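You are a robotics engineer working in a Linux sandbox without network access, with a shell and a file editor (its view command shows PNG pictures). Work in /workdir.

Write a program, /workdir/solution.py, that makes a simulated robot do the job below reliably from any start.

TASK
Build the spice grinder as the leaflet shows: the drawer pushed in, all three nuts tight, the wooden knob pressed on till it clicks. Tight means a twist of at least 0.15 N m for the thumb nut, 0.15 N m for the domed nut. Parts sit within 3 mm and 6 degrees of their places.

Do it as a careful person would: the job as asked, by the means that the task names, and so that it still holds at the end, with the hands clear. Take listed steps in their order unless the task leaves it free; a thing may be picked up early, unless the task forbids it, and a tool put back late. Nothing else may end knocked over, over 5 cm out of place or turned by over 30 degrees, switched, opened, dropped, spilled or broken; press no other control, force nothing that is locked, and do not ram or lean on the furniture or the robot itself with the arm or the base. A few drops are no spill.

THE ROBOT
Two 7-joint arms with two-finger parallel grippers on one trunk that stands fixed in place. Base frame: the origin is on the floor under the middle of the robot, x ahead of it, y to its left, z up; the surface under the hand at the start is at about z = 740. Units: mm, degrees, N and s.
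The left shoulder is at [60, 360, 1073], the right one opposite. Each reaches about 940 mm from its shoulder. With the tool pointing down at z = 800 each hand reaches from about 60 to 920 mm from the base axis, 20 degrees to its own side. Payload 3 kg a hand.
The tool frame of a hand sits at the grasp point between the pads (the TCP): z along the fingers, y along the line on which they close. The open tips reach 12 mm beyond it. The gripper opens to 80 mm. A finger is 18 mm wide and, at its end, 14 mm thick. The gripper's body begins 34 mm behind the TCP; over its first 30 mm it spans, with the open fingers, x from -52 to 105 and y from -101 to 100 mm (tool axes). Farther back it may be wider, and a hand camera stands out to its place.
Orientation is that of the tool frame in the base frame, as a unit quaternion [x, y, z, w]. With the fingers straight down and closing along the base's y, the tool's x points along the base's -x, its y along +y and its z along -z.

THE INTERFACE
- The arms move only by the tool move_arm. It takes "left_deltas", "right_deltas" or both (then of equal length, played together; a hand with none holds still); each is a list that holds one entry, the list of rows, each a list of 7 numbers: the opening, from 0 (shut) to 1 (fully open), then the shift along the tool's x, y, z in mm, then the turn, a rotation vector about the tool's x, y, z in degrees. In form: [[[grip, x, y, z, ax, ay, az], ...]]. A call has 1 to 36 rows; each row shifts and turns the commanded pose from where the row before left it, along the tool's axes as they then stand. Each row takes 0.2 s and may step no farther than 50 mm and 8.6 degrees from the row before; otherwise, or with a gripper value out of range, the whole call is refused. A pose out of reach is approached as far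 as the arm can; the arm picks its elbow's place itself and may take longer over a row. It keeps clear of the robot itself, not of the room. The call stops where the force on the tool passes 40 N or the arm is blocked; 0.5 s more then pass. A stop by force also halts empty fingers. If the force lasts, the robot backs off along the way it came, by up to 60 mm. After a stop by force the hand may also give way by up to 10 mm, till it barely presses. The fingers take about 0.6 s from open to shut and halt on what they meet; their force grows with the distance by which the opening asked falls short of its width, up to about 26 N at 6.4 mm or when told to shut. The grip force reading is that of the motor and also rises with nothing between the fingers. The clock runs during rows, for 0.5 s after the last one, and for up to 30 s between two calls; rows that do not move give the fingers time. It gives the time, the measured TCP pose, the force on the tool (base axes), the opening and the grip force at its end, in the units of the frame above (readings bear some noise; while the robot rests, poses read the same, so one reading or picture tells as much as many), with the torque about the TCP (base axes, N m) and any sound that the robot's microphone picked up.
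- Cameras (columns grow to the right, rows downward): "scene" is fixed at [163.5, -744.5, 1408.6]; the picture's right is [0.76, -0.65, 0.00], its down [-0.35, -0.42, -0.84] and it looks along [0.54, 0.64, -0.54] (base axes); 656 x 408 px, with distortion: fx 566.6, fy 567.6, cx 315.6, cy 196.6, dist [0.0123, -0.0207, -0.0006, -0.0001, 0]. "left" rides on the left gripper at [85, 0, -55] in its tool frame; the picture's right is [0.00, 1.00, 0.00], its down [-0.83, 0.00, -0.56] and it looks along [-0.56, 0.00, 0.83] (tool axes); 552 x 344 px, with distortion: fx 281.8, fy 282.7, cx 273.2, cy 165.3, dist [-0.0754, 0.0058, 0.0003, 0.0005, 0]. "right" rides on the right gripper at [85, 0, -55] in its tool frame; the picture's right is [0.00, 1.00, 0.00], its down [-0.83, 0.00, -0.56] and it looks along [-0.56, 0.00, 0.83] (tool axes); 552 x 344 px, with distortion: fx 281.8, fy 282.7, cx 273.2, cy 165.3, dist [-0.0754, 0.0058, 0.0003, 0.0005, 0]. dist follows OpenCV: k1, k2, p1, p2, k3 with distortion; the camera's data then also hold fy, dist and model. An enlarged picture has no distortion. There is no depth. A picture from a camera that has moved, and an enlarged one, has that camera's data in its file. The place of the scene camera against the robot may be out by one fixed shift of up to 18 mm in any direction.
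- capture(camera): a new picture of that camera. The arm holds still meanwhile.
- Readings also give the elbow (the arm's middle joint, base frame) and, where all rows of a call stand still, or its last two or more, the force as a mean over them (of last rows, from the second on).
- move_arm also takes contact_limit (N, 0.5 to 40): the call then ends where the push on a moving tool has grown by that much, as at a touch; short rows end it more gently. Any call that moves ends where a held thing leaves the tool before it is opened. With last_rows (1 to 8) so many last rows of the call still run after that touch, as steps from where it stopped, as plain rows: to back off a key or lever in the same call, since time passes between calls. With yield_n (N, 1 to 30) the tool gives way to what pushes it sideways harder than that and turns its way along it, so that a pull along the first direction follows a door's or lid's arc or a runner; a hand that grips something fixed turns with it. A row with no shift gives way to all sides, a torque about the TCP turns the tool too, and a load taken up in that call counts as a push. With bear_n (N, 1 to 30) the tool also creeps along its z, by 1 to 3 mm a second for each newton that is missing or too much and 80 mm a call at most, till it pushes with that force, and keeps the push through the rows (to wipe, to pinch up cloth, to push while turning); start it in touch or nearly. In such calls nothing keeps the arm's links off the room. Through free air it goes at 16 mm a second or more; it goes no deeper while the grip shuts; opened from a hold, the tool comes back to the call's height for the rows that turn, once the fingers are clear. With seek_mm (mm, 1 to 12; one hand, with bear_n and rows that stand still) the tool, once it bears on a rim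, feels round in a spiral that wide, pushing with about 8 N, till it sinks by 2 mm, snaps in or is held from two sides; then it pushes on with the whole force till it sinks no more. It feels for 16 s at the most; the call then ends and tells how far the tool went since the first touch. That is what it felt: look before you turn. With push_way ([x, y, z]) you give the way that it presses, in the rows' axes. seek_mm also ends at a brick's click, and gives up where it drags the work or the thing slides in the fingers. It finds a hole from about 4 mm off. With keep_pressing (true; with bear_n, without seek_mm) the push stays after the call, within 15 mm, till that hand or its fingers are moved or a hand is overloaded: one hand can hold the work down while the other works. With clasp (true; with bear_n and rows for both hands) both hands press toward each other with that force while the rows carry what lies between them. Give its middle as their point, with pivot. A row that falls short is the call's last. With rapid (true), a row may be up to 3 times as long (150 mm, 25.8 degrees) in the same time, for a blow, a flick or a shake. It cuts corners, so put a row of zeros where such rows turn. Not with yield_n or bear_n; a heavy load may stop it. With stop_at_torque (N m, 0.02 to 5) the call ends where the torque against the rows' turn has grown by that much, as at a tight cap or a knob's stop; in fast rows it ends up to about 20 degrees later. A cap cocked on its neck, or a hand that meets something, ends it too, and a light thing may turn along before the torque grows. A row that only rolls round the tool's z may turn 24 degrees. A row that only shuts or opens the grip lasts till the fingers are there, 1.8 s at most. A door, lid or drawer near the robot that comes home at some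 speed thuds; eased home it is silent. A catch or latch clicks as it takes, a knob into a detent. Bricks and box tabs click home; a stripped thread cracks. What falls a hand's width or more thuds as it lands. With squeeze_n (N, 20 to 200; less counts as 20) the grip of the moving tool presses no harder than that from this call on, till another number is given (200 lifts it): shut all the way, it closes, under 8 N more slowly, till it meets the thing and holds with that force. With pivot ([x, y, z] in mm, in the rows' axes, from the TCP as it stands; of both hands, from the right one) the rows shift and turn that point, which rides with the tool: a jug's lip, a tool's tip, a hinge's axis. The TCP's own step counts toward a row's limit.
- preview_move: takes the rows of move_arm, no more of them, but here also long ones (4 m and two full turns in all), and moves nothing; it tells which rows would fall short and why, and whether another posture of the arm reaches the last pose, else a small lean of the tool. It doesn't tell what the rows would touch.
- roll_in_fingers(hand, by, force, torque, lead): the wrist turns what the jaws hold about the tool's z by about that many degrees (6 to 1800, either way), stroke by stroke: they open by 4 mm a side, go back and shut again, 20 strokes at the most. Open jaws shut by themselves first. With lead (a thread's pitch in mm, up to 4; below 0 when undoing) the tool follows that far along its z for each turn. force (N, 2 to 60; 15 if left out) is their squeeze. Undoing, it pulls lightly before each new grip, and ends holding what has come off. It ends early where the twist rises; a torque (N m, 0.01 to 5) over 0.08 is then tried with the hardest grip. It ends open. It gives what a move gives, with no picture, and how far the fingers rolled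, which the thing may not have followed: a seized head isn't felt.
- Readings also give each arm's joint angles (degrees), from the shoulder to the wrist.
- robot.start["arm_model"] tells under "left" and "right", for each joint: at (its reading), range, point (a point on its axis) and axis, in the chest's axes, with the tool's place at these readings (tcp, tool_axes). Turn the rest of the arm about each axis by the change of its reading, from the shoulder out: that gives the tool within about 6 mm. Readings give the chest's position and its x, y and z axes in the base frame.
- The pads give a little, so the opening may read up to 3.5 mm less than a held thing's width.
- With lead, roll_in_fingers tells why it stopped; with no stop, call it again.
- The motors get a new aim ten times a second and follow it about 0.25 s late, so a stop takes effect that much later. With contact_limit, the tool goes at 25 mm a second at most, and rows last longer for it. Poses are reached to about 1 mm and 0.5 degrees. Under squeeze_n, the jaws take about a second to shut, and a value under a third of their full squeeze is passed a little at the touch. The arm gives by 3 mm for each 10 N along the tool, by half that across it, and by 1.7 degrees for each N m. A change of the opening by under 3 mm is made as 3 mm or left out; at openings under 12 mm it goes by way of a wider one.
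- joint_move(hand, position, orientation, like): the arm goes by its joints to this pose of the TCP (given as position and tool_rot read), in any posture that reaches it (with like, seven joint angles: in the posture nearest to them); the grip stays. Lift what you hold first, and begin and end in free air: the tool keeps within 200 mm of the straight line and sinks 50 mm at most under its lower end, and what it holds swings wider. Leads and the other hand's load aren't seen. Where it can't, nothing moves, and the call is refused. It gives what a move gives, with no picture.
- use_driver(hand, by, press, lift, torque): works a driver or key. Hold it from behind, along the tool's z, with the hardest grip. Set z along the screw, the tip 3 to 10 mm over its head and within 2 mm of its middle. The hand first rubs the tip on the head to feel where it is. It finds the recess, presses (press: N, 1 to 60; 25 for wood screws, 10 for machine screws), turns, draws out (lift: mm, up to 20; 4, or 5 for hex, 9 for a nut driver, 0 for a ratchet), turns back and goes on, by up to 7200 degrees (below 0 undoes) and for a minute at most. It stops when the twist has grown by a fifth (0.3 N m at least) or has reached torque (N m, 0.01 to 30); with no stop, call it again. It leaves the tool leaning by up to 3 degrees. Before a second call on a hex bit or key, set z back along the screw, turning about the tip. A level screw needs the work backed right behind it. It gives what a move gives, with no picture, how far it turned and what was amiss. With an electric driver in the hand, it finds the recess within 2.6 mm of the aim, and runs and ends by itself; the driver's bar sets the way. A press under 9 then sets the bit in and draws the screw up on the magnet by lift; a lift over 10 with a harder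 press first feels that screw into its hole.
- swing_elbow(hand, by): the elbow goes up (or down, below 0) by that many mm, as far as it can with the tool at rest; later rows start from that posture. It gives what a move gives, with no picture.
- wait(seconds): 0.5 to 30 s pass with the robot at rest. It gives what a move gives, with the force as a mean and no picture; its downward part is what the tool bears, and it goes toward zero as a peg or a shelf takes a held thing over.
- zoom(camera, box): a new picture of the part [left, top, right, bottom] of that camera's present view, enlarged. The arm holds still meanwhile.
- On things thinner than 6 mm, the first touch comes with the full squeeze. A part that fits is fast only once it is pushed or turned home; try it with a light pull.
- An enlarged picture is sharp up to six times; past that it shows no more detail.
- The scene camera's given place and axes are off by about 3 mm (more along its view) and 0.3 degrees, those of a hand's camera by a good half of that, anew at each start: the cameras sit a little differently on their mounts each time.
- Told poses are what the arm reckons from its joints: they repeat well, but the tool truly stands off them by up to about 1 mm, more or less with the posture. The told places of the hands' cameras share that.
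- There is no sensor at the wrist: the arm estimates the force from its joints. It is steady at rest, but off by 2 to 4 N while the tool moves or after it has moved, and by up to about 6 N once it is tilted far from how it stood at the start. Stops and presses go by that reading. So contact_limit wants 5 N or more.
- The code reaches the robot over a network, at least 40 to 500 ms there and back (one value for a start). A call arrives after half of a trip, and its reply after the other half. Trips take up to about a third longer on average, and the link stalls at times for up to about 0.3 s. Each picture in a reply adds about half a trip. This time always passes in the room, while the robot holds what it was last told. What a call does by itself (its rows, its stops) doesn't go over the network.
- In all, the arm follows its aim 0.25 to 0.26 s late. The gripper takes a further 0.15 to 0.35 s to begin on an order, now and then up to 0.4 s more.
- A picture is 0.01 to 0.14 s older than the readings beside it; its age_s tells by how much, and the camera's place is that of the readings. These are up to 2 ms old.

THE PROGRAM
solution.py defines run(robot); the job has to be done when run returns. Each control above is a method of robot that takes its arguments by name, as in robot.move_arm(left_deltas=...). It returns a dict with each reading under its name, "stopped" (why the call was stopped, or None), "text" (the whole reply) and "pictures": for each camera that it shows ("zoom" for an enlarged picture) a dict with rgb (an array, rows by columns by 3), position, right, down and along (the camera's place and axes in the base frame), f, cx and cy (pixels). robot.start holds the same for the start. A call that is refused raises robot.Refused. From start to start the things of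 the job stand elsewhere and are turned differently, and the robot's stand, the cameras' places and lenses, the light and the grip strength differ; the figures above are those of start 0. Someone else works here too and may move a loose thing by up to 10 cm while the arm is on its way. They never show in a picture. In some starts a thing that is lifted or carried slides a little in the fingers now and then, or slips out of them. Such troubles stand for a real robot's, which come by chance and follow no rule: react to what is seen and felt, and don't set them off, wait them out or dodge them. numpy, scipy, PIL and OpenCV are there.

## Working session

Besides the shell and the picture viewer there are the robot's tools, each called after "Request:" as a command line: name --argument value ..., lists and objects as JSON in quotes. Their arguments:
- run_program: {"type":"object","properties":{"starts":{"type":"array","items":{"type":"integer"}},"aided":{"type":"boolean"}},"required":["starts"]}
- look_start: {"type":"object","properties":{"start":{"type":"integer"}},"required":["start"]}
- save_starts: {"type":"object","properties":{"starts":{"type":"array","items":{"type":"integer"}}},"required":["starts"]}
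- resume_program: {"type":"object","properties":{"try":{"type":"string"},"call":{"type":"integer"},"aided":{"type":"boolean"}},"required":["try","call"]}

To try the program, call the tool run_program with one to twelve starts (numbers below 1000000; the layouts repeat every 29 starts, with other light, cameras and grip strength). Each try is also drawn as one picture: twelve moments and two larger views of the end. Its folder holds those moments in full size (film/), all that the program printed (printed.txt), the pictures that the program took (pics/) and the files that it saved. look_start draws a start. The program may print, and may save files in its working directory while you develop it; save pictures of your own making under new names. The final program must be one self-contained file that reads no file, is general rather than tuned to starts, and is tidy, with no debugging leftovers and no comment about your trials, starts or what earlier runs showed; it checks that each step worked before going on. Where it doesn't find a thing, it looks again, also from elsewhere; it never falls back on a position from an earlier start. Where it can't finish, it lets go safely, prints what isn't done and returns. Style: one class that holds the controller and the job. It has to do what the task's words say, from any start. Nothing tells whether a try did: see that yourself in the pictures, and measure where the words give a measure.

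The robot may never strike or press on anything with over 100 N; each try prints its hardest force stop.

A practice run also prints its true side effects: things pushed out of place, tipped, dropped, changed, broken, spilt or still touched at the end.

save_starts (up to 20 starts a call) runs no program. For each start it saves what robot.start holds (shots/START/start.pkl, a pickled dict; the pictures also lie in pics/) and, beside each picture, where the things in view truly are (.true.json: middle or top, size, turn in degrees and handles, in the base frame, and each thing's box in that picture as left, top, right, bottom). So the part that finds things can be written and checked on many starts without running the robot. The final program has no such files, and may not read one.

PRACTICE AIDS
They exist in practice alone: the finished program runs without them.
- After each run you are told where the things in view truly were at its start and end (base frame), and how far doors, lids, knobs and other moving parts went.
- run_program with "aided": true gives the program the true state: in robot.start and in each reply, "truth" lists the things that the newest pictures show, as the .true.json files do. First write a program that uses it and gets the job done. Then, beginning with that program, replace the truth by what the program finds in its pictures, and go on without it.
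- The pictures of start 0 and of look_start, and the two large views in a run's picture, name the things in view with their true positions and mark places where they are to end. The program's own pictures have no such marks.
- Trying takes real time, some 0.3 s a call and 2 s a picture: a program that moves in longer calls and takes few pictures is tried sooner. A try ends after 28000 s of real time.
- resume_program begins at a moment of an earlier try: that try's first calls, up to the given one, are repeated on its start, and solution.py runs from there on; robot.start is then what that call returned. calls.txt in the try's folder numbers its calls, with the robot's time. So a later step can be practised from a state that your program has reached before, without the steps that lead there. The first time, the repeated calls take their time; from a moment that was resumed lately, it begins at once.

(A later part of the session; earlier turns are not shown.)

```bash
cd /workdir; cat src/70_job*
```

```text
    def check_neighbours(self, name, view):
        """Stop if something that should show near a part is gone from its place."""
        for other in self.loose:
            if norm(self.loose[other][:2, 3] - self.loose[name][:2, 3]) < 170:
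                solids = placed(SOLIDS[other], self.loose[other])
                colour = main_colour(solids)
                points = np.vstack([surface_points(s, 2) for s in solids if s["colour"] == colour])
                votes = colour_votes([view], colour, points, self.solids())
                if len(votes) > 0.15 * len(points) and votes.mean() < 0.15:
                    raise RuntimeError(f"the {other} has been moved")

    # ------------------------------------------------------------ taking and putting down

    def pick(self, name, hand, way):
        self.make_way(hand, *HANDS)
        self.opening[hand] = way["opening"]
        before = self.loose[name] @ way["taken"] @ shift(z=-45)
        self.travel(hand, at_height(before, HIGH))
        self.check_neighbours(name, self.look(hand))
        if not self.move(hand, before):
            raise RuntimeError(f"the hand met something over the {name}")
        self.relocate(name, self.look_at(hand, name))
        grasp = self.loose[name] @ way["taken"]
        self.close_in(hand, grasp)
        self.set_opening(hand, 0)
        if abs(self.gap(hand) - way["width"]) > min(4.0, way["width"] / 2):
            self.set_opening(hand, way["opening"])
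            self.withdraw(hand, 45)
            raise RuntimeError(f"the fingers missed the {name}")
        self.load = dict(hand=hand, name=name, grasp=way["grasp"], width=way["width"])
        if name != "case":
            self.move(hand, raised(self.tool(hand), 18), step=6)

    def let_go(self):
        """Open the fingers and draw them back; returns where the part was left."""
        hand, name = self.load["hand"], self.load["name"]
        pose = self.pose_of(name)
        self.set_opening(hand, self.gap(hand) + 9)
        self.load, self.loose[name] = None, pose
        self.withdraw(hand, 45)
        return pose

    def put_down(self, goal):
        """Set the part in hand on the table; one that is not upright may roll or topple."""
        hand, name = self.load["hand"], self.load["name"]
        self.travel(hand, raised(goal, 18) @ self.load["grasp"], floor=0)
        self.check_load()
        self.settle(hand, raised(goal, 12) @ self.load["grasp"])
        tips = lowest(finger_solids(self.gap(hand) + 9), [goal @ self.load["grasp"]])[0]
        self.move(hand, raised(goal, max(-2, 0.5 - tips)) @ self.load["grasp"], step=3, contact_limit=6)
        left = self.let_go()
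        if not is_tipped(goal):
            self.loose[name] = on_table(*left[:2, 3], yaw_of(left))
        elif not self.inspect(name):
            raise RuntimeError(f"the {name} has rolled away")

    def slide_case(self, goal):
        """The case is too heavy to hang from its rim, so it is drawn over the table."""
        hand = self.load["hand"]
        grasp = self.load["grasp"] = inv(self.loose["case"]) @ self.tool(hand)
        path = [raised(pose, 2) @ grasp for pose in table_path(self.loose["case"], goal, 6, 2.5)]
        arrived = self.follow(hand, path + [raised(path[-1], -2)])
        self.let_go()
        self.check_case(hand, slewed=True)
        if not arrived:
            raise RuntimeError("the case was held up on its way")

    # ------------------------------------------------------------ thinking ahead

    def kept_free(self, case, lane):
        """The room that is needed to bring the case to a pose, and to work on it there."""
        rooms = placed([CASE_ROOM, *DRAWER_ROOM] if lane else [CASE_ROOM], case)
        return rooms + [room for pose in table_path(self.loose["case"], case, 25, 12)
                        for room in placed([SLIDING_ROOM], pose)]

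    def free_places(self, name, case, lying=False):
        """Spots where a part is handy and in no one's way, each as poses with their costs."""
        own, points = cloud(name), self.points(name)
        middle = (own[:, :2].min(axis=0) + own[:, :2].max(axis=0)) / 2
        radius = norm(own[:, :2] - middle, axis=1).max()
        if lying:
            radius = max(radius, np.ptp(own[:, 2]) / 2) + 15
        spots = np.array([(x, y, TABLE_Z + np.ptp(own[:, 2]))
                          for x in range(440, 741, 20) for y in range(-440, 441, 20)])
        gaps = [cKDTree(points[points[:, 2] > TABLE_Z + z, :2]).query(spots[:, :2])[0] - margin
                for z, margin in ((-5, 25), (35, 45))]
        gaps += [distance_to(room, carry(inv(room["frame"]), spots))
                 for room in self.kept_free(case, "drawer" not in self.fitted)]
        free = np.min(gaps, axis=0) - radius
        costs = (norm(spots - self.pose_of(name)[:3, 3], axis=1) / 80 + np.abs(spots[:, 1]) / 200
                 + np.maximum(0, 35 - free) / 6)
        yaws = (-45, 0, 45, 135, 180, 225)
        if is_round(name) or name == "drawer":
            yaws = range(0, 360, 30) if is_round(name) else range(-135, -44, 30)
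        chosen = []
        for k in np.argsort(costs):
            if free[k] > 0 and all(norm(spots[k] - spots[other]) > 60 for other in chosen):
                chosen.append(k)
        return [[(on_table(*spots[k, :2], yaw) @ shift(*-middle), costs[k]) for yaw in yaws]
                for k in chosen]

    def covered(self, name):
        """Whether something lies on a part; where the crank overlaps one, it is the crank."""
        lifted = raised(self.loose[name], 7)
        return name != "crank" and clearances(SOLIDS[name], [lifted], self.points(name))[0] < -0.5

    def neighbour(self, name):
        """The nearest small part beside a given one."""
        own = cKDTree(carry(self.loose[name], cloud(name)))
        gaps = {other: own.query(carry(pose, cloud(other)))[0].min()
                for other, pose in self.loose.items() if other in SEATS and other != name}
        if min(gaps.values(), default=np.inf) > 90:
            raise RuntimeError(f"the {name} is out of reach")
        return min(gaps, key=gaps.get)

    @contextlib.contextmanager
    def imagined(self):
        """Moves that are thought out in here leave the known places as they were."""
        saved = dict(self.loose), dict(self.fitted)
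        try:
            yield
        finally:
            self.loose, self.fitted = saved

    def seats(self, name):
        """The poses in the case's frame in which a part may be fitted."""
        if name == "crank":
            return self.crank_seats()
        seat = levelled(self.fitted["crank"]) @ shift(90, 0, 8) if name == "knob" else SEATS[name][0]
        if name == "drawer":
            return [seat @ shift(y=-48)]
        return [seat @ turn(z=yaw) for yaw in range(0, 360, 15 if is_round(name) else 180)]

    def plan_fitting(self, name):
        return self.plan(name, [(self.loose["case"] @ seat, 0) for seat in self.seats(name)], True)

    def places_aside(self, name, case):
        return [place for spot in self.free_places(name, case)[:8] for place in spot]

    def places_to_fit_from(self, name, case):
        places = []
        for spot in self.free_places(name, case):
            for group in [spot] if is_round(name) else [[place] for place in spot]:
                with self.imagined():
                    self.loose[name] = group[0][0]
                    places += group if self.plan_fitting(name) else []
            if len(places) >= 5 * len(spot):
                break
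        return places

    def places_to_lie(self, name, case):
        """Places where a part that cannot be stood up at once lies better than it does."""
        places, pose = [], self.pose_of(name)
        tilts = [tilt for tilt in TILTS[name] if 0 < tilt < min(tilt_of(pose) + 10, 100)]
        spin = np.degrees(np.arctan2(-pose[2, 1], -pose[2, 0]))
        for spot, tilt in itertools.product(self.free_places(name, case, True)[:5], tilts):
            for place, cost in spot:
                head = carry(place, (120, 0, 0)) - case[:3, 3]
                goal = centred(name, place @ resting(name, tilt) @ turn(z=-spin), place[:3, 3])
                places.append((goal, cost + tilt / 10 + max(0, 230 - norm(head)) / 8))
        return places

    def think_move(self, name, places, case, may_clear=True):
        """Moves that bring a part to one of places(name, case), after what hems it in."""
        moves = []
        for _ in range(3 if may_clear else 1):
            choice = self.plan(name, places(name, case), False)
            if not choice and is_round(name) and is_tipped(self.loose[name]):
                choice = self.plan(name, self.places_to_lie(name, case), False)
            if choice:
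                self.loose[name] = choice[2]
                return moves + [(name, *choice)]
            if may_clear:
                moves += self.think_move(self.neighbour(name), self.places_aside, case, False)
        raise RuntimeError(f"the {name} cannot be taken")

    def think_slide(self, station):
        """Moves that bring the case to a station, changing the hold where one won't do."""
        path, moves = [self.loose["case"], *table_path(self.loose["case"], station, 25, 8)], []
        while len(path) > 1:
            points, options = self.points("case"), []
            for _, takers in self.takers("case", holds("case", path[0], False)):
                for cost, hand, way in takers:
                    costs = self.strain(hand, [p @ way["taken"] for p in path], way["opening"], points)
                    count = np.argmax(np.append(costs, np.inf))
                    options.append((cost + costs[:count].max(initial=0) - 30 * count, count, hand, way))
            _, count, hand, way = min(options, key=lambda option: option[0], default=[0] * 4)
            if count < 2 or len(moves) > 2:
                raise RuntimeError("the case cannot be brought there")
            path = path[count - 1:]
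            self.loose["case"] = path[0]
            moves.append(("case", hand, way, path[0]))
        return moves

    def think_fitting(self, name):
        """The moves that make a part ready to be fitted, and the plan for fitting it."""
        moves = []
        for _ in range(4):
            choice = self.plan_fitting(name)
            if choice:
                return moves, choice
            moves += self.think_move(name, self.places_to_fit_from, self.loose["case"])
        raise RuntimeError(f"no hold was found for the {name}")

    def carry_out(self, moves):
        """Make moves, up to one whose outcome calls for a new plan."""
        for name, hand, way, goal in moves:
            self.pick(name, hand, way)
            (self.slide_case if name == "case" else self.put_down)(goal)
            if is_tipped(goal):
                return

    def make_ready(self, name):
        """Bring a part to where it can be fitted from; returns the hand, hold and seat for that."""
        for _ in range(6):
            with self.imagined():
                moves, (hand, way, goal) = self.think_fitting(name)
            if not moves:
                return hand, way, inv(self.loose["case"]) @ goal
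            self.carry_out(moves)
        raise RuntimeError(f"the {name} cannot be made ready")

    def take(self, name):
        """Pick a part up in a hold that can fit it; returns the seat that it is to go to."""
        hand, way, seat = self.make_ready(name)
        self.pick(name, hand, way)
        return seat

    def in_the_way(self, case):
        """The things that would hinder bringing the case to a pose, or the work there."""
        names, slack = [], 7 * (case is self.loose["case"])
        for lane, group in ((False, {"drawer"}), (True, self.loose.keys() - {"case", "drawer"})):
            points = {name: carry(self.loose[name], cloud(name)[::9]) for name in group}
            owners = np.repeat(list(points), [len(own) for own in points.values()])
            points = np.vstack(list(points.values()))
            for room in self.kept_free(case, lane):
                names += owners[inside(room, carry(inv(room["frame"]), points), slack)].tolist()
        return sorted(set(names))

    def stations(self):
        """Poses for the case, handiest first, each with the parts that lie in its way."""
        now = self.loose["case"]
        poses = [on_table(x, y, yaw) for x, y, yaw in itertools.product(
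            range(560, 701, 20), range(-80, 101, 20), range(-195, 16, 15))]
        if 550 < now[0, 3] < 710 and abs(now[1, 3]) < 110 and now[1, 0] < 0.4:
            poses.append(now)
        options = []
        for pose in poses:
            names = self.in_the_way(pose)
            if not {"leaflet", "rest"} & set(names):
                cost = (7 * len(names) + 10 * (pose is not now) + norm(pose[:2, 3] - now[:2, 3]) / 80
                        + norm(pose[:2, 3] - (610, 0)) / 20 + abs(wrap(yaw_of(pose) + 90)) / 100
                        + abs(wrap(yaw_of(pose) - yaw_of(now))) / 60)
                options.append((cost, pose, names))
        tried = []
        for _, pose, names in sorted(options, key=lambda option: option[0]):
            if all(norm((inv(pose) @ other - np.eye(4)) @ (0, 80, 0, 1)) > 35 for other in tried):
                tried.append(pose)
                yield pose, names

    def rehearse(self):
        """Think the building through; returns the first part that could not be fitted."""
        for name, (seat, _) in SEATS.items():
            try:
                self.think_fitting(name)
            except RuntimeError:
                return name
            self.fitted[name] = seat
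            del self.loose[name]
        return None

    def think_station(self):
        """Moves that bring the case where the hands can work, and parts where they can get them."""
        for station, first in itertools.islice(self.stations(), 40):
            while len(set(first)) == len(first):
                with self.imagined():
                    try:
                        moves = [move for name in first
                                 for move in self.think_move(name, self.places_aside, station)]
                        if station is not self.loose["case"]:
                            moves += self.think_slide(station)
                    except RuntimeError:
                        break
                    first.append(self.rehearse())
                if first[-1] is None:
                    return moves
        raise RuntimeError("there is no room to work on the case")

    # ------------------------------------------------------------ the steps

    def station_case(self):
        for _ in range(8):
            moves = self.think_station()
            if not moves:
                return
            self.carry_out(moves)

    def check_case(self, hand, slewed=False):
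        """Measure the case from where a hand is, which may have slewed it; returns the view."""
        view, case, grip = self.look(hand), self.loose["case"], shift(*self.tool(hand)[:3, 3])
< truncated lines 301-359 >
...ead = (0.6, 0.6, 0.6, 0.4, 0.4, 2) if clamped else (0.6, 0.6, 1.5, 1, 1, 2)
            guesses = [hub @ turn(z=yaw) @ shift(20) @ turn(y=droop) @ shift(-20)
                       for yaw in range(-15, 16, 5) for droop in ((0,) if clamped else (0, 6, 13))]
        pose = self.measure(name, [close], spread, reach=7, guesses=guesses)
        if pose is not None:
            self.fitted[name] = inv(self.loose["case"]) @ pose
        return pose is not None

    def seated(self, name, seat, tolerance=2.5):
        error = inv(seat) @ self.fitted[name]
        play = 2 * (name in GUIDES)
        return max(abs(error[2, 3]), norm(error[:2, 3]) - play, tilt_of(error) / 2) < tolerance

    def leave(self, name, seat, tolerance=2.5):
        """Let go of the part in hand, and see that it stays in its seat."""
        hand = self.load["hand"]
        self.let_go()
        self.fitted[name] = seat
        del self.loose[name]
        if not (self.sighted(hand, name) and self.seated(name, seat, tolerance)):
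            self.loose[name] = self.loose["case"] @ self.fitted.pop(name)
            raise RuntimeError(f"the {name} is not seated")
        if name != "crank":
            self.fitted[name] = seat

    def fit_part(self, name, above=0.0):
        """Put a part on; nuts and the knob come to rest some way above their seats."""
        seat = self.take(name)
        self.lower(name, seat, above + (6.5 if name == "bridge" else 3.5))
        self.leave(name, raised(seat, above), 2.5 + above / 2)

    def fit_drawer(self):
        (hand, way, _), seat = self.make_ready("drawer"), SEATS["drawer"][0]
        self.make_way(hand, *HANDS)
        self.travel(hand, self.loose["case"] @ seat @ shift(0, 20, 150) @ way["grasp"])
        self.check_case(hand)
        self.pick("drawer", hand, way)
        self.travel(hand, self.loose["case"] @ seat @ shift(0, -122, 10) @ self.load["grasp"], floor=0)
        for side, rise in ((0, 0), (0, 0), (1, 0), (-1, 0), (0, 1), (0, -1)):
            self.check_load()
            goal = self.loose["case"] @ seat @ shift(side, 0, 1.2 + rise)
            self.settle(hand, goal @ shift(y=-112) @ self.load["grasp"])
            self.move(hand, goal @ shift(y=-39) @ self.load["grasp"], step=4, contact_limit=6)
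            if (inv(goal) @ self.pose_of("drawer"))[1, 3] > -60:
                self.let_go()
                self.fitted["drawer"] = inv(self.loose["case"]) @ self.loose.pop("drawer")
                return
            self.move(hand, goal @ shift(y=-114) @ self.load["grasp"], step=5)
        raise RuntimeError("the drawer does not go in")

    def reach_for(self, name, poses, opening, hands=HANDS, twist=0, back=45):
        """Bring the handiest hand before one of some poses given in a fitted part's frame."""
        frame, points, options = levelled(self.pose_of(name)), self.points(name), []
        for hand in hands:
            costs = self.strain(hand, [frame @ pose for pose in poses], opening, points, twist)
            way = norm(self.tool(hand)[:3, 3] - frame[:3, 3]) / 100
            options.append((costs.min() + way, hand, np.argmin(costs)))
        cost, hand, best = min(options)
        if cost == np.inf:
            raise RuntimeError(f"the {name} is out of reach")
        self.make_way(hand, *hands)
        self.opening[hand] = 80.0 if opening == 0 else opening
        self.travel(hand, frame @ poses[best] @ shift(z=-back), floor=0)
        self.sighted(hand, name)
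        self.opening[hand] = opening
        return hand, levelled(self.pose_of(name)) @ poses[best]

    def close_in(self, hand, pose):
        """Go the last stretch to a pose along the tool, feeling for anything in the way."""
        self.settle(hand, pose @ shift(z=-38))
        if not self.move(hand, pose, step=5, contact_limit=10):
            self.withdraw(hand, 45)
            raise RuntimeError(f"the {hand} hand met something")
        self.settle(hand, pose)

    def push_drawer(self):
        seat, touch = SEATS["drawer"][0], shift(0, -72, 30) @ turn(z=90) @ DOWN
        hand, before = self.reach_for("drawer", [shift(y=-18) @ touch], 0, back=140)
        home = self.loose["case"] @ seat @ touch
        self.move(hand, raised(before, 38))
        self.close_in(hand, before)
        self.move(hand, home @ shift(x=-6), step=3, contact_limit=8)
        self.fitted["drawer"] = seat @ shift(y=min(0, -(inv(home) @ self.tool(hand))[0, 3]))
        self.move(hand, self.tool(hand) @ shift(x=12), step=6)
        self.opening[hand] = 80.0
        self.travel(hand, home @ shift(-40, 0, -140), floor=0)
        if not (self.sighted(hand, "drawer") and self.seated("drawer", seat)):
            raise RuntimeError("the drawer is not home")

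    def reach_round(self, name, hands=HANDS, twist=0):
        """Put an open hand round a round part that is on the grinder; returns the hand."""
        height, width, _ = ROUND_HOLDS[name]
        poses = [shift(z=height + 2) @ turn(z=a) @ DOWN for a in range(0, 360, 15)]
        hand, grasp = self.reach_for(name, poses, width + 12, hands, twist)
        self.close_in(hand, grasp)
        return hand

    def unwind(self, hand, room):
        """Roll the tool until the arm's last joint has some room to both of its ends."""
        low, high = self.arms[hand]["range"][6]
        for _ in range(3):
            wrist = self.reading[hand + "_joint angles"][6]
            angle = np.clip(wrist, low + room, high - room) - wrist
            if abs(angle) > 10:
                self.move(hand, self.tool(hand) @ turn(z=angle))

    def roll(self, hand, degrees):
        """Spin a nut down lightly, until the twist rises or it has gone so far."""
        reply = dict(stopped=None)
        while degrees > 60 and not reply["stopped"]:
            reply = self.call("roll_in_fingers", hand=hand, by=min(degrees, 1800), force=15,
                              torque=0.2, lead=1.0)
            degrees -= max(reply["fingers rolled"], 300)
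        self.opening[hand] = self.gap(hand)
        self.unwind(hand, 85)

    def wring(self, hand):
        """Turn a nut with the hardest grip. It is tight once its corners push the jaws apart."""
        middle, opening = self.tool(hand), self.opening[hand]
        for _ in range(4):
            self.move(hand, middle @ turn(z=-45))
            self.set_opening(hand, 0)
            gaps = []
            for angle in range(-37, 46, 9):
                self.move(hand, middle @ turn(z=angle))
                gaps.append(self.gap(hand))
            self.set_opening(hand, opening)
            if np.max(gaps - np.minimum.accumulate(gaps)) > 0.55:
                break
        self.move(hand, middle)
        return np.max(gaps - np.minimum.accumulate(gaps)) > 0.55

    def tighten(self, name, hands=HANDS, turns=None):
        """Turn a nut tight, or just run it down by some turns."""
        hand, tight = self.reach_round(name, hands, twist=50), False
        for _ in range(1 if turns else 4):
            self.roll(hand, 360 * (turns or 9))
            tight = not turns and self.wring(hand)
            if tight:
                break
        self.withdraw(hand, 45)
        self.fitted[name] = shift(z=SEATS[name][0][2, 3] - self.fitted[name][2, 3]) @ self.fitted[name]
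        seen = self.sighted(hand, name)
        if not turns and not (tight and seen and self.seated(name, SEATS[name][0])):
            raise RuntimeError(f"the {name} is not tight")

    def crank_seats(self):
        """Seats in which one hand can hold the crank still while the other turns its nut."""
        case, points, options = self.loose["case"], self.points("crank"), []
        nut = [case @ shift(z=180) @ turn(z=a) @ DOWN for a in range(0, 360, 60)]
        for holder, turner, side in (("left", "right", 1), ("right", "left", -1)):
            yaws = np.arange(100, 171, 10)
            seats = [SEATS["crank"][0] @ turn(z=side * yaw - yaw_of(case)) for yaw in yaws]
            costs = self.strain(holder, [case @ seat @ CRANK_FORK for seat in seats], 30, points)
            costs += self.strain(turner, nut, 36, points).min() + np.abs(yaws - 130) / 10
            options += [(cost, seat) for cost, seat in zip(costs, seats) if cost < np.inf]
        return [seat for _, seat in sorted(options, key=lambda option: option[0])[:4]]

    def fit_crank(self):
        """Put the crank on the shaft, and twist it until it sinks over the square."""
        seat = self.take("crank")
        hand = self.load["hand"]
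        goal = self.lower("crank", seat, 11.5)
        for angles in (range(0, 50, 2), range(48, -50, -2), range(-48, 1, 2)):
            start = self.tool(hand) @ turn(z=-angles[0])
            self.bear_down(hand, [start @ turn(z=angle) for angle in angles], 5)
        if self.pose_of("crank")[2, 3] > goal[2, 3] + 3.5:
            raise RuntimeError("the crank does not sink over the square")
        self.leave("crank", seat, 8)

    def tighten_domed_nut(self):
        """One hand keeps the crank from turning while the other turns the nut."""
        holder = HANDS[int(self.pose_of("crank")[1, 0] < 0)]
        turner, = set(HANDS) - {holder}
        self.stand_by(*HANDS)
        fork = shift(z=SEATS["crank"][0][2, 3] - self.fitted["crank"][2, 3]) @ CRANK_FORK
        self.close_in(*self.reach_for("crank", [fork], 40, [holder]))
        self.set_opening(holder, 20)
        self.tighten("domed nut", [turner])
        self.fitted["crank"] = SEATS["crank"][0] @ turn(z=yaw_of(self.fitted["crank"]))
        self.stand_by(turner)
        self.set_opening(holder, 40)
        self.withdraw(holder, 60)
        self.stand_by(holder)

    def swing_crank(self):
        """By its nut, set the shaft upright and turn it until the crank points as the leaflet shows."""
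        for _ in range(6):
            angle = np.clip(-wrap(yaw_of(self.fitted["crank"])), -70, 70)
            hand = self.reach_round("domed nut", twist=abs(angle))
            opening, tool = self.opening[hand], self.tool(hand)
            self.set_opening(hand, 0)
            self.move(hand, shift(*(self.loose["case"] - tool)[:2, 3]) @ tool @ turn(z=-angle))
            self.set_opening(hand, opening)
            self.withdraw(hand, 45)
            self.fitted["crank"] = SEATS["crank"][0] @ turn(z=yaw_of(self.fitted["crank"]) + angle)
            if "knob" in self.fitted:
                self.fitted["knob"] = self.seats("knob")[0]
            if self.sighted(hand, "crank") and abs(yaw_of(self.fitted["crank"])) < 2:
                return
        raise RuntimeError("the crank does not point the right way")

    def fit_knob(self):
        self.clicked = False
        self.fit_part("knob", 3)

    def press_knob(self):
        """Bear on the knob with shut fingers, harder and harder until it clicks."""
        poses = [shift(z=52) @ turn(z=a) @ DOWN for a in range(0, 360, 15)]
        hand, over = self.reach_for("knob", poses, 0)
        self.move(hand, over @ shift(z=-3), step=10)
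        self.settle(hand, over)
        self.move(hand, over @ shift(z=15), step=2, contact_limit=6)
        for force in (14, 22, 30):
            if not self.clicked:
                self.bear_down(hand, [self.tool(hand)] * 8, force)
        if not self.clicked:
            self.move(hand, self.tool(hand) @ shift(z=18), step=0.6)
        self.withdraw(hand, 20)
        self.opening[hand] = 80.0
        self.withdraw(hand, 25)
        seat = self.seats("knob")[0]
        if not (self.sighted(hand, "knob") and self.clicked and self.seated("knob", seat, 4)):
            raise RuntimeError("the knob has not clicked on")

    def steps(self):
        step = functools.partial
        first, second = "first thumb nut", "second thumb nut"
        return [
            ("find", self.survey),
            ("case", self.station_case),
            ("drawer", self.fit_drawer),
            ("push", self.push_drawer),
            *[(name, step(self.fit_part, name)) for name in ("ring", "shaft", "hopper", "bridge")],
            (first, step(self.fit_part, first, 6)),
            ("run down", step(self.tighten, first, turns=5.4)),
            (second, step(self.fit_part, second, 6)),
            ("tighten second", step(self.tighten, second)),
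            ("tighten first", step(self.tighten, first)),
            *[(name, step(self.fit_part, name)) for name in ("bushing", "collar")],
            ("crank", self.fit_crank),
            ("domed nut", step(self.fit_part, "domed nut", 6)),
            ("tighten domed", self.tighten_domed_nut),
            ("swing", self.swing_crank),
            ("knob", self.fit_knob),
            ("press", self.press_knob),
            ("swing back", self.swing_crank),
        ]

    def clear_hands(self):
        """After trouble: draw both hands back, with what they hold."""
        for hand in sorted(HANDS, key=lambda h: -self.tool(h)[2, 3]):
            if self.carried(hand):
                self.move(hand, raised(self.tool(hand), 10), step=5)
                continue
            if self.tool(hand)[2, 3] < HIGH - 20:
                self.set_opening(hand, min(80, max(self.gap(hand), self.opening[hand]) + 9))
                self.withdraw(hand, 45)
            self.unwind(hand, 25)
            self.opening[hand] = 80.0

    def free_hands(self):
        """Draw the hands back, and put down what is still in one of them."""
        self.clear_hands()
        if self.load:
            hand, name, grasp = (self.load[key] for key in ("hand", "name", "grasp"))
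            places = self.places_aside(name, self.loose["case"])
            if is_round(name) and is_tipped(self.pose_of(name)):
                places += self.places_to_lie(name, self.loose["case"])
            if not places:
                raise RuntimeError(f"there is no room for the {name}")
            costs = self.strain(hand, [raised(place, 4) @ grasp for place, _ in places],
                                self.gap(hand) + 9, self.points(name)) + [cost for _, cost in places]
            self.stand_by(*set(HANDS) - {hand})
            self.put_down(places[np.argmin(costs)][0])

    def recover(self):
        self.free_hands()
        self.survey()

    def attempt(self, label, step):
        for tries in range(8):
            try:
                if tries:
                    self.recover()
                step()
                return True
            except (RuntimeError, self.robot.Refused) as trouble:
                print(f"{label}: {trouble}")
        return False

    def build(self):
        steps = self.steps()
        while steps and self.attempt(*steps[0]):
            del steps[0]
        for finish in (self.free_hands, *(functools.partial(self.stand_by, hand) for hand in HANDS)):
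            with contextlib.suppress(RuntimeError, self.robot.Refused):
                finish()
        print("Not done: " + ", ".join(label for label, _ in steps) if steps else "The grinder is built.")


def run(robot):
    GrinderBuilder(robot).build()
```

```bash
cd /workdir; sed -n 296,362p src/70_job.py
```

```text
            self.carry_out(moves)

    def check_case(self, hand, slewed=False):
        """Measure the case from where a hand is, which may have slewed it; returns the view."""
        view, case, grip = self.look(hand), self.loose["case"], shift(*self.tool(hand)[:3, 3])
        guesses = [grip @ turn(z=angle) @ inv(grip) @ on_table(*case[:2, 3], yaw_of(case))
                   for angle in (range(-18, 19, 3) if slewed else (0,))]
        case = self.measure("case", [view], (2, 2, 1, 0.25, 0.25, 1), 6 + 3 * slewed, guesses=guesses)
        if case is None:
            raise RuntimeError("the case is not where it was")
        self.loose["case"] = case
        return view

    def aim(self, name, seat):
        """Measure the case and the part in hand; returns the pose the part is to reach."""
        hand = self.load["hand"]
        views = [self.check_case(hand), self.check_load()]
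        goal = self.loose["case"] @ seat
        if name in GUIDES:
            guide, point = GUIDES[name]
            pose = self.measure(guide, views, (0.4, 0.4, 1, 0.3, 0.3, 0.5), reach=3)
            goal[:2, 3] = carry(self.pose_of(guide) if pose is None else pose, point)[:2]
        return goal

    def bear_down(self, hand, poses, force, **options):
        """Move through poses while pressing straight down."""
        down = [float(value) for value in -self.tool(hand)[2, :3]]
        self.follow(hand, poses, bear_n=force, push_way=down, **options)

    def lower(self, name, seat, slack):
        """Lower the part in hand on to its seat, until it is no more than slack above it."""
        hand, entry = self.load["hand"], SEATS[name][1] - seat[2, 3]
        top = self.points(*self.loose.keys() - {"case"}, name)[:, 2].max() - TABLE_Z - seat[2, 3]
        goal = self.loose["case"] @ seat
        self.travel(hand, raised(goal, max(top, entry) + 12) @ self.load["grasp"], floor=0)
        if top > entry + 10:
            goal = self.aim(name, seat)
            self.settle(hand, raised(goal, top + 8) @ self.load["grasp"])

        def left():
            return self.pose_of(name)[2, 3] - goal[2, 3]

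        for _ in range(3):
            self.move(hand, raised(goal, entry + 8) @ self.load["grasp"], step=10)
            goal = self.aim(name, seat)
            self.settle(hand, raised(goal, entry + 2.5) @ self.load["grasp"])
            self.move(hand, raised(goal, -2) @ self.load["grasp"], step=3, contact_limit=6)
            if left() > slack:
                self.bear_down(hand, [self.tool(hand)] * 4, 9, seek_mm=4)
                self.check_load()
            if left() <= slack and norm(self.pose_of(name)[:2, 3] - goal[:2, 3]) < 3.5:
                return goal
            self.move(hand, raised(self.tool(hand), max(0, entry + 8 - left())), step=5)
        raise RuntimeError(f"the {name} does not go on")

    def sighted(self, hand, name):
        """Measure the case and a part on it; tells whether the part was seen."""
        self.check_case(hand)
        close = self.look_at(hand, name)
        spread, guesses = (0.6, 0.6, 3, 1, 1, 2), ()
        if name == "crank":
            clamped = "domed nut" in self.fitted and self.seated("domed nut", SEATS["domed nut"][0])
            hub = self.loose["case"] @ SEATS[name][0] @ turn(z=yaw_of(self.fitted[name]))
            spread = (0.6, 0.6, 0.6, 0.4, 0.4, 2) if clamped else (0.6, 0.6, 1.5, 1, 1, 2)
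            guesses = [hub @ turn(z=yaw) @ shift(20) @ turn(y=droop) @ shift(-20)
                       for yaw in range(-15, 16, 5) for droop in ((0,) if clamped else (0, 6, 13))]
        pose = self.measure(name, [close], spread, reach=7, guesses=guesses)
```

```bash
cd /workdir; cat src/60_robot.py
```

```text
# ---------------------------------------------------------------- the robot and the job

CAMERA_MOUNT = shift(85, 0, -55) @ turn(y=-34.21) @ turn(z=90)
STANDBY = {"left": shift(450, 520, 1160) @ DOWN, "right": shift(450, -520, 1160) @ DOWN}
# Rounds of looks over the table: x, lean, y of the left hand, y of the right hand.
SURVEYS = (
    ((480, 20, 380, -60), (690, 0, 380, -60), (690, 0, 120, -330), (480, 20, 120, -330)),
    ((420, 15, 20, -450), (740, 10, 220, -250), (740, 10, 480, -150), (420, 15, 480, 20)),
)
SEARCH_ORDER = ("leaflet", "case", "drawer", "hopper", "bridge", "rest", "crank", "ring", "knob",
                "collar", "bushing", "first thumb nut", "second thumb nut", "domed nut", "shaft")
# In the case's frame: room to work round it, to slide it, and to bring the drawer.
CASE_ROOM = block(None, 110, 102, (-5, 300))
SLIDING_ROOM = block(None, 88, 80, (-5, 300))
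DRAWER_ROOM = (block(None, (-58, 80), (-222, 0), (11, 300)),
               block(None, (-115, 160), (-290, 0), (70, 300)))
# The fingers that stop the crank straddle its far end; that hand lies below the other one.
CRANK_FORK = shift(90, 0, -3) @ turn(z=180) @ DOWN @ turn(y=-75)
HIGH = TABLE_Z + 235


class GrinderBuilder:
    """Drives both arms and builds the grinder. A step that fails raises RuntimeError."""

    def __init__(self, robot):
        self.robot = robot
        self.reading = dict(robot.start)
        self.arms = {hand: arm_model(robot.start, hand) for hand in HANDS}
        self.opening = dict.fromkeys(HANDS, 80.0)
        self.lens = {}
        self.camera_fix = {}
        self.table_colour = {}
        self.loose = {}
        self.fitted = {}
        self.load = None
        self.clicked = False

    # ------------------------------------------------------------ moving

    def call(self, control, **arguments):
        reply = getattr(self.robot, control)(**arguments)
        self.reading.update(reply)
        self.clicked |= bool(re.search("heard:.*(snap|click)", reply["text"]))
        return reply

    def tool(self, hand):
        pose = shift(*self.reading[hand + "_position"])
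        pose[:3, :3] = Rotation.from_quat(self.reading[hand + "_tool_rot"]).as_matrix()
        return pose

    def gap(self, hand):
        return self.reading[hand + "_finger_gap"]

    def rows(self, hand, poses):
        steps = [inv(a) @ b for a, b in zip([self.tool(hand)] + poses, poses)]
        return [[self.opening[hand] / 80, *map(float, step[:3, 3]), *map(float, rotation_of(step))]
                for step in steps]

    def follow(self, hand, poses, **options):
        """Move through poses; tells whether the hand got there without a stop."""
        for first in range(0, len(poses), 36):
            chunk = poses[first:first + 36]
            stopped = self.call("move_arm", **{hand + "_deltas": [self.rows(hand, chunk)]}, **options)["stopped"]
            if self.carried(hand) and not self.opening[hand]:
                self.check_grip()
            if stopped or not options and norm((self.tool(hand) - chunk[-1])[:3, 3]) > 12:
                return False
        return True

    def move(self, hand, pose, step=40.0, **options):
        return self.follow(hand, between(self.tool(hand), pose, step), **options)

    def stay(self, hand, rows=1, **options):
        return self.follow(hand, [self.tool(hand)] * rows, **options)

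    def set_opening(self, hand, opening):
        self.opening[hand] = float(opening)
        self.stay(hand)

    def settle(self, hand, pose):
        """Repeat a short move until the measured pose is the one asked for."""
        for _ in range(4):
            error = inv(self.tool(hand)) @ pose
            if max(norm(error[:2, 3]), abs(error[2, 3]) / 2, norm(rotation_of(error))) < 0.55:
                break
            self.move(hand, pose)

    def withdraw(self, hand, distance):
        self.move(hand, self.tool(hand) @ shift(z=-distance), step=15)

    # ------------------------------------------------------------ where things are

    def pose_of(self, name):
        if self.load and self.load["name"] == name:
            return self.tool(self.load["hand"]) @ inv(self.load["grasp"])
        return self.pose_of("case") @ self.fitted[name] if name in self.fitted else self.loose[name]

    def names(self, *without):
        return [name for name in [*self.loose, *self.fitted] if name not in without]

    def body(self, name):
        """A thing's solids in its own frame; the case's include what has been fitted to it."""
        parts = self.fitted.items() if name == "case" else ()
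        return SOLIDS[name] + [s for part, pose in parts for s in placed(SOLIDS[part], pose)]

    def solids(self, *without):
        return [s for name in self.names(*without) for s in placed(SOLIDS[name], self.pose_of(name))]

    def points(self, *without):
        return np.vstack([carry(self.pose_of(name), cloud(name)) for name in self.names(*without)])

    def obstacles(self):
        return self.points(self.load and self.load["name"]) if self.loose else np.zeros((0, 3))

    def carried(self, hand):
        """The solids of what a hand holds, in its tool frame."""
        if self.load and self.load["hand"] == hand:
            return placed(SOLIDS[self.load["name"]], inv(self.load["grasp"]))
        return []

    # ------------------------------------------------------------ paths

    def courses(self, hand, goal, floor, margin):
        """Ways over the table to above the goal, the best first. A load is kept low."""
        start, load = self.tool(hand), self.carried(hand)
        solids = PALM + finger_solids(self.gap(hand) if load else 80)
        shape = np.vstack([surface_points(s, 14) for s in solids] + [surface_points(s, 6) for s in load])
        heights = height_map(self.obstacles(), margin)
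        first, last = at_height(start, 0), at_height(goal, 0)
        vias = [[(560, np.clip((start[1, 3] + goal[1, 3]) / 2, -350, 350), 0)], []]
        if load:
            vias += [[carry(turn(z=angle), (radius, 0, 0)) + place[:3, 3]] for angle in range(0, 360, 45)
                     for radius, place in ((150, last), (170, (first + last) / 2))]
        else:
            floor = max(floor, min(start[2, 3], goal[2, 3]))
        options = []
        for via, long_way in itertools.product(vias, (False, True)):
            poses = [first] + between(first, last, 20 if load else 30, long_way, via)
            needed = np.maximum(clear_heights(heights, shape, poses), floor)
            needed = ndimage.maximum_filter1d(needed, 3)
            needed = ndimage.grey_closing(needed, 5) if load else np.minimum(
                np.maximum.accumulate(needed), np.maximum.accumulate(needed[::-1])[::-1])
            risk = len(poses) + (needed - needed.min()).sum() / 30 + 99 * long_way
            if load:
                places = np.array(poses)[:, :3, 3]
                over_case = np.abs(carry(inv(self.loose["case"]), places)[:, :2]).max(axis=1) < 75
                near_edge = (places[:, 0] < 390) | (np.abs(places[:, 1]) > 480)
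                risk += 6 * np.count_nonzero(over_case | near_edge)
            options.append((risk, [at_height(pose, z) for pose, z in zip(poses, needed)]))
        return [course for _, course in sorted(options, key=lambda option: option[0])]

    def route(self, hand, goal, floor):
        """A path up, across and down to the goal that is in reach and clear of things."""
        start, load, points = self.tool(hand), self.carried(hand), self.obstacles()
        closing = PALM + finger_solids(self.gap(hand) if load else self.opening[hand])
        for margin in (14, 4):
            for extra, course in itertools.product((0, 40, 90), self.courses(hand, goal, floor, margin)):
                stops = [raised(pose, extra) for pose in course]
                stops[0] = at_height(start, max(start[2, 3], stops[0][2, 3]))
                stops[-1] = at_height(goal, max(goal[2, 3], stops[-1][2, 3]))
                legs = [between(a, b, 25 if load else 45) for a, b in zip([start] + stops, stops + [goal])
                        if not np.allclose(a, b, atol=0.01)]
                path = [pose for leg in legs for pose in leg] or [goal]
                joints, room = solve_arm(self.arms[hand], path)
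                away = [norm(pose[:2, 3] - start[:2, 3]) > 1 for pose in path[:-1]] + [True]
                if (room[away].min() > 1 and np.abs(np.diff(joints, axis=0)).max(initial=0) < 60
                        and forearm_clearance(self.arms[hand], joints[away], points).min() > 0
                        and clearances(closing, between(stops[-1], goal, 15), points).min() > 1):
                    return path
        raise RuntimeError(f"there is no free path for the {hand} hand")

    def travel(self, hand, goal, floor=HIGH):
        if not self.follow(hand, self.route(hand, goal, floor)):
            raise RuntimeError(f"the {hand} hand was stopped on its way")

    def contorted(self, hand):
        """Whether an arm has drifted far from the posture that the plans reckon with."""
        joints = solve_arm(self.arms[hand], [self.tool(hand)])[0]
        elbow = arm_posture(self.arms[hand], joints)[2][3, 0]
        return (norm(elbow - self.reading[hand + "_elbow"]) > 110
                or np.abs(joints[0] - self.reading[hand + "_joint angles"]).max() > 80)

    def stand_by(self, *hands):
        """Take hands out of the way, and give their arms their easy posture back."""
        for hand in hands:
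            pose = STANDBY[hand]
            if norm(self.tool(hand)[:3, 3] - pose[:3, 3]) > 20:
                self.travel(hand, pose)
            if self.contorted(hand):
                self.straighten(hand)

    def straighten(self, hand):
        pose = STANDBY[hand]
        self.call("joint_move", hand=hand, position=pose[:3, 3].tolist(),
                  orientation=Rotation.from_matrix(pose[:3, :3]).as_quat().tolist(),
                  like=solve_arm(self.arms[hand], [pose])[0][0].tolist())

    def make_way(self, hand, *idle):
        """Get ready to work with one hand."""
        self.stand_by(*[other for other in idle if other != hand])
        if self.contorted(hand):
            self.stand_by(hand)

    def strain(self, hand, poses, opening, points, twist=0):
        """How awkward each tool pose is to get into along the tool; infinite where it can't be."""
        fingers, costs = finger_solids(opening), np.full(len(poses), np.inf)
        changes = [np.eye(4), shift(z=-45)] + [turn(z=twist * k / 2) for k in (-2, -1, 1, 2) if twist]
        joints, room = solve_arm(self.arms[hand], [pose @ change for change in changes for pose in poses])
        room = room.reshape(-1, len(poses)).min(axis=0)
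        good = np.flatnonzero((room > 4) & (lowest(fingers, poses) > 0.8))
        if len(good):
            poses = np.array(poses)[good]
            bulk = np.min([clearances(swept(PALM, 45), poses, points), lowest(PALM, poses),
                           forearm_clearance(self.arms[hand], joints[good], points)], axis=0)
            tips = clearances(swept(fingers, 45), poses, points)
            cost = (np.maximum(0, 15 - bulk) ** 2 / 12 + np.maximum(0, 8 - tips) ** 2 / 6
                    + np.maximum(0, 25 - room[good]) / 3 + [abs(heading_of(p)) / 90 for p in poses])
            costs[good] = np.where((bulk > 3.5) & (tips > 1.0), cost, np.inf)
        return costs

    def takers(self, name, ways):
        """The (cost, hand, hold) in which a part can be taken, roughly from the easiest on."""
        pose, points = self.pose_of(name), self.points(name)
        for level in sorted({way["cost"] // 4 for way in ways}):
            options = []
            for hand, side in zip(HANDS, (pose[1, 3], -pose[1, 3])):
                for opening in {way["opening"] for way in ways} if side > -190 else ():
                    alike = [w for w in ways if (w["opening"], w["cost"] // 4) == (opening, level)]
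                    costs = self.strain(hand, [pose @ w["taken"] for w in alike], opening, points) if alike else ()
                    options += [(cost + way["cost"] - min(side, 100) / 40, hand, way)
                                for cost, way in zip(costs, alike) if cost < np.inf]
            yield level * 4, sorted(options, key=lambda option: option[0])[:16]

    def plan(self, name, goals, for_fitting):
        """The best hand, hold and goal for taking a part to one of the goals, or None."""
        if not goals or self.covered(name):
            return None
        pose, points = self.pose_of(name), self.points(name)
        known, twist = {}, 50 * (for_fitting and name == "crank")
        changes = [np.eye(4)] + [shift(x=85)] * (for_fitting and name == "drawer")
        best, choice, least = np.inf, None, min(extra for _, extra in goals)
        for level, options in self.takers(name, holds(name, pose, for_fitting)):
            for cost, hand, way in options:
                if cost + least + 1 >= best:
                    break
                targets = [goal @ way["grasp"] for goal, _ in goals]
                drops = np.clip(1.5 - lowest(finger_solids(0), targets), 0, 6) * is_tipped(pose)
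                targets = [raised(target, drop) for target, drop in zip(targets, drops)]
                keys = [(hand, *np.round(target[:3], 2).flat) for target in targets]
                fresh = [k for k, key in enumerate(keys) if key not in known]
                if fresh:
                    costs = sum(self.strain(hand, [targets[k] @ change for k in fresh],
                                            way["width"] + 9, points, twist) for change in changes)
                    known.update(zip([keys[k] for k in fresh], costs))
                for (goal, extra), key, target, drop in zip(goals, keys, targets, drops):
                    swing = abs(wrap(heading_of(target) - heading_of(pose @ way["grasp"])))
                    total = cost + extra + known[key] + swing / 120 + drop
                    if total < best:
                        best, choice = total, (hand, way, goal)
            if best < level + least + 6:
                break
        return choice

    # ------------------------------------------------------------ seeing

    def view_of(self, hand, picture):
        camera = shift(*picture["position"])
        axes = np.transpose([picture["right"], picture["down"], picture["along"]])
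        camera[:3, :3] = Rotation.from_matrix(axes).as_matrix()
        tool = self.tool(hand)
        return dict(rgb=np.ascontiguousarray(picture["rgb"], np.uint8), told=inv(tool) @ camera,
                    camera=tool @ self.camera_fix.get(hand, CAMERA_MOUNT), tool=tool, hand=hand,
                    fx=picture["f"], fy=picture.get("fy", picture["f"]), cx=picture["cx"],
                    cy=picture["cy"], dist=picture.get("dist", [0.0] * 5),
                    table=self.table_colour.get(hand),
                    hands=placed(finger_solids(self.gap(hand)), tool))

    def look(self, hand, around=None):
        """A view from a hand's camera; enlarged round some points, if they are given."""
        if around is None:
            self.lens[hand] = self.call("capture", camera=hand)["pictures"][hand]
            return self.view_of(hand, self.lens[hand])
        whole = self.view_of(hand, self.lens[hand])
        size = np.array(whole["rgb"].shape[1::-1])
        pixels = np.clip(project(whole, around)[0], 0, size)
        half = size / 2 * np.clip(((np.ptp(pixels, axis=0) + 36) / size).max(), 1 / 5, 1)
        middle = np.clip((pixels.min(axis=0) + pixels.max(axis=0)) / 2, half, size - half)
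        box = [int(value) for value in (*(middle - half), *(middle + half))]
        return self.view_of(hand, self.call("zoom", camera=hand, box=box)["pictures"]["zoom"])

    def look_at(self, hand, name):
        return self.look(hand, carry(self.pose_of(name), cloud(name)))

    def calibrate(self, views):
        """Find how each camera truly sits, from the open fingers in its views."""
        for hand in HANDS:
            own = [view for view in views if view["hand"] == hand]
            in_tool = [dict(view, camera=CAMERA_MOUNT, hands=[]) for view in own]
            offset, found = fit_pose(OPEN_PADS, np.eye(4), in_tool, [], (3, 3, 3, 0.01, 0.01, 0.01), 9)
            if found < 0.4:
                raise RuntimeError(f"the {hand} camera does not show its fingers")
            self.camera_fix[hand], self.table_colour[hand] = inv(offset) @ CAMERA_MOUNT, table_colour(own)
            for view in own:
                view.update(camera=view["tool"] @ self.camera_fix[hand], table=self.table_colour[hand])

    def sweep(self, stations):
        """Views of the table from both hands."""
        views = []
        for number, (x, lean, *sides) in enumerate(stations):
            goals = {hand: shift(x, y, 1020) @ DOWN @ turn(y=lean) for hand, y in zip(HANDS, sides)}
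            if number == 0:
                for hand in sorted(HANDS, key=lambda h: -abs(goals[h][1, 3])):
                    self.travel(hand, goals[hand], floor=1020)
            else:
                rows = {hand: self.rows(hand, between(self.tool(hand), goals[hand])) for hand in HANDS}
                count = max(map(len, rows.values())) + 1
                self.call("move_arm", **{
                    hand + "_deltas": [own + [own[0][:1] + [0.0] * 6] * (count - len(own))]
                    for hand, own in rows.items()})
            for hand in HANDS:
                views.append(self.look(hand))
                views[-1]["hands"] += placed(self.carried(hand), self.tool(hand))
        return views

    def match(self, name, pose, views, known):
        """A thing's pose refined from a guess, and how well the views bear it out."""
        solids, spread = self.body(name), (3, 3, 1, 0.5, 0.5, 10 if is_tipped(pose) else 4)
        pose, edges = fit_pose(solids, pose, views, known, spread, 8)
        colours = colour_share(solids, pose, views, known)
        return grounded(name, pose), (2 * edges + colours) * (min(edges, colours) > 0.27)

    def search(self, name, views, known, wall, ways):
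        """The pose of a thing on the table, or None if nothing in the views is like it."""
        allowed = GRID[..., 0] < wall - (70 if name == "leaflet" else 20)
        best, choice, layer = 0.0, None, layer_maker(views, known)
        for lie, yaws in ways:
            for score, guess in candidates(layer, self.body(name), lie, yaws, allowed, 3):
                pose, likeness = self.match(name, guess, views, known) if score > 0.27 else (None, 0)
                if likeness and score + likeness > best:
                    best, choice = score + likeness, pose
        return choice

    def inspect(self, name):
        """Look closely from two sides at a part that may lie any way; tells whether it is there."""
        points = carry(self.loose[name], cloud(name))
        middle = (points.min(axis=0) + points.max(axis=0)) / 2
        hand, others, views = HANDS[int(middle[1] < 0)], self.solids(name), []
        poses = [shift(*middle[:2], HIGH) @ turn(z=heading) @ DOWN @ shift(x=ahead)
                 for heading in range(-60, 61, 30) for ahead in (40, 150)]
        poses = [pose for pose, room in zip(poses, solve_arm(self.arms[hand], poses)[1])
                 if room > 8 and not hidden(middle[None], (pose @ CAMERA_MOUNT)[:3, 3], others)[0]]
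        if poses:
            self.make_way(hand, *HANDS)
            for pose in (poses[0], poses[-1]):
                self.travel(hand, pose)
                views.append(self.look(hand, middle + 1.3 * (points - middle)))
            guesses = [centred(name, on_table(0, 0, yaw) @ lie, middle)
                       for lie, yaws in lies(name) for yaw in yaws] if is_round(name) else []
            for spread, starts in (((3, 3, 1, 1, 1, 8), [self.loose[name], *guesses]), ((1, 1, 2, 5, 5, 2), ())):
                pose = self.measure(name, views, spread, 8, guesses=starts)
                if pose is None:
                    return False
                self.loose[name] = grounded(name, pose)
        return True

    def survey(self):
        """Find everything that lies on the table, from further places where need be."""
        missing = [name for name in SEARCH_ORDER if name not in self.fitted
                   and not (self.load and self.load["name"] == name)]
        views, known = [], []
        for stations in SURVEYS:
            any_way = bool(self.loose)
            views += self.sweep(stations)
            if len(self.camera_fix) < len(HANDS):
                self.calibrate(views)
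            wall = wall_distance(views)
            for name in [name for name in missing if name in self.loose]:
                guess = grounded(name, self.loose[name])
                pose, likeness = self.match(name, guess, views, self.solids(name, *self.fitted))
                if likeness:
                    self.loose[name] = pose
                    known += placed(self.body(name), pose)
                    missing.remove(name)
            for name in list(missing):
                pose = self.search(name, views, known, wall, lies(name)[:None if any_way else 1])
                if pose is None:
                    continue
                if name == "case":
                    pose = self.facing(pose, views)
                self.loose[name] = pose
                if any_way and name in SEATS and not self.inspect(name):
                    del self.loose[name]
                    continue
                known += placed(self.body(name), self.loose[name])
                missing.remove(name)
            if not missing:
                return
        raise RuntimeError("not found: " + ", ".join(missing))

    def facing(self, case, views):
        """The case's pose, turned so that its opening is on the side where it shows dark."""
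        if "drawer" in self.fitted:
            return case @ turn(z=180 * (case[:2, 0] @ self.loose["case"][:2, 0] < 0))
        face = np.array([(x, -58.3, z) for x in range(-35, 36, 5) for z in range(20, 52, 5)])
        closed = [dict(solid, holes=()) for solid in placed(SOLIDS["case"], case)]
        for stations in (SURVEYS[1], None):
            darkness = [colour_votes(views, "black", points, closed).sum()
                        - colour_votes(views, "dark wood", points, closed).sum()
                        for points in (carry(case, face), carry(case @ turn(z=180), face))]
            if abs(darkness[0] - darkness[1]) > 0.4 * len(face) or stations is None:
                return case @ turn(z=180 * np.argmax(darkness))
            views = views + self.sweep(stations)

    def measure(self, name, views, spread, reach=5.0, axes=np.eye(4), guesses=()):
        """The pose of a part near where it should be, or None if it is not seen there."""
        others = self.solids(name)
        fits = [fit_pose(SOLIDS[name], guess, views, others, spread, reach, axes)
                for guess in guesses or [self.pose_of(name)]]
        pose, edges = max(fits, key=lambda fit: fit[1])
        colours = colour_share(SOLIDS[name], pose, views, others)
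        return pose if edges > 0.33 and edges + colours > 0.7 else None

    def relocate(self, name, view):
        """Measure a part on the table anew; it may lie flat or be propped up."""
        spread = (3, 3, 0.8, 0.3, 0.3, 5 if is_tipped(self.loose[name]) else 2)
        if name == "crank":
            spread = (3, 3, 2, 4, 4, 2)
        pose = self.measure(name, [view], spread, reach=7)
        if pose is None:
            raise RuntimeError(f"the {name} is not where it was")
        self.loose[name] = grounded(name, pose)

    def check_grip(self):
        if self.gap(self.load["hand"]) < self.load["width"] / 2:
            name, self.load = self.load["name"], None
            if name != "case":
                del self.loose[name]
            raise RuntimeError(f"the {name} slipped out of the fingers")

    def check_load(self):
        """Measure how the part lies in the fingers; returns the view."""
        hand, name = self.load["hand"], self.load["name"]
        view, tool = self.look_at(hand, name), self.tool(hand)
        pose = self.measure(name, [view], (2, 0.2, 2, 0.7, 4, 0.7), 7, axes=tool)
        if pose is not None:
            self.load["grasp"] = inv(pose) @ tool
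        return view
```

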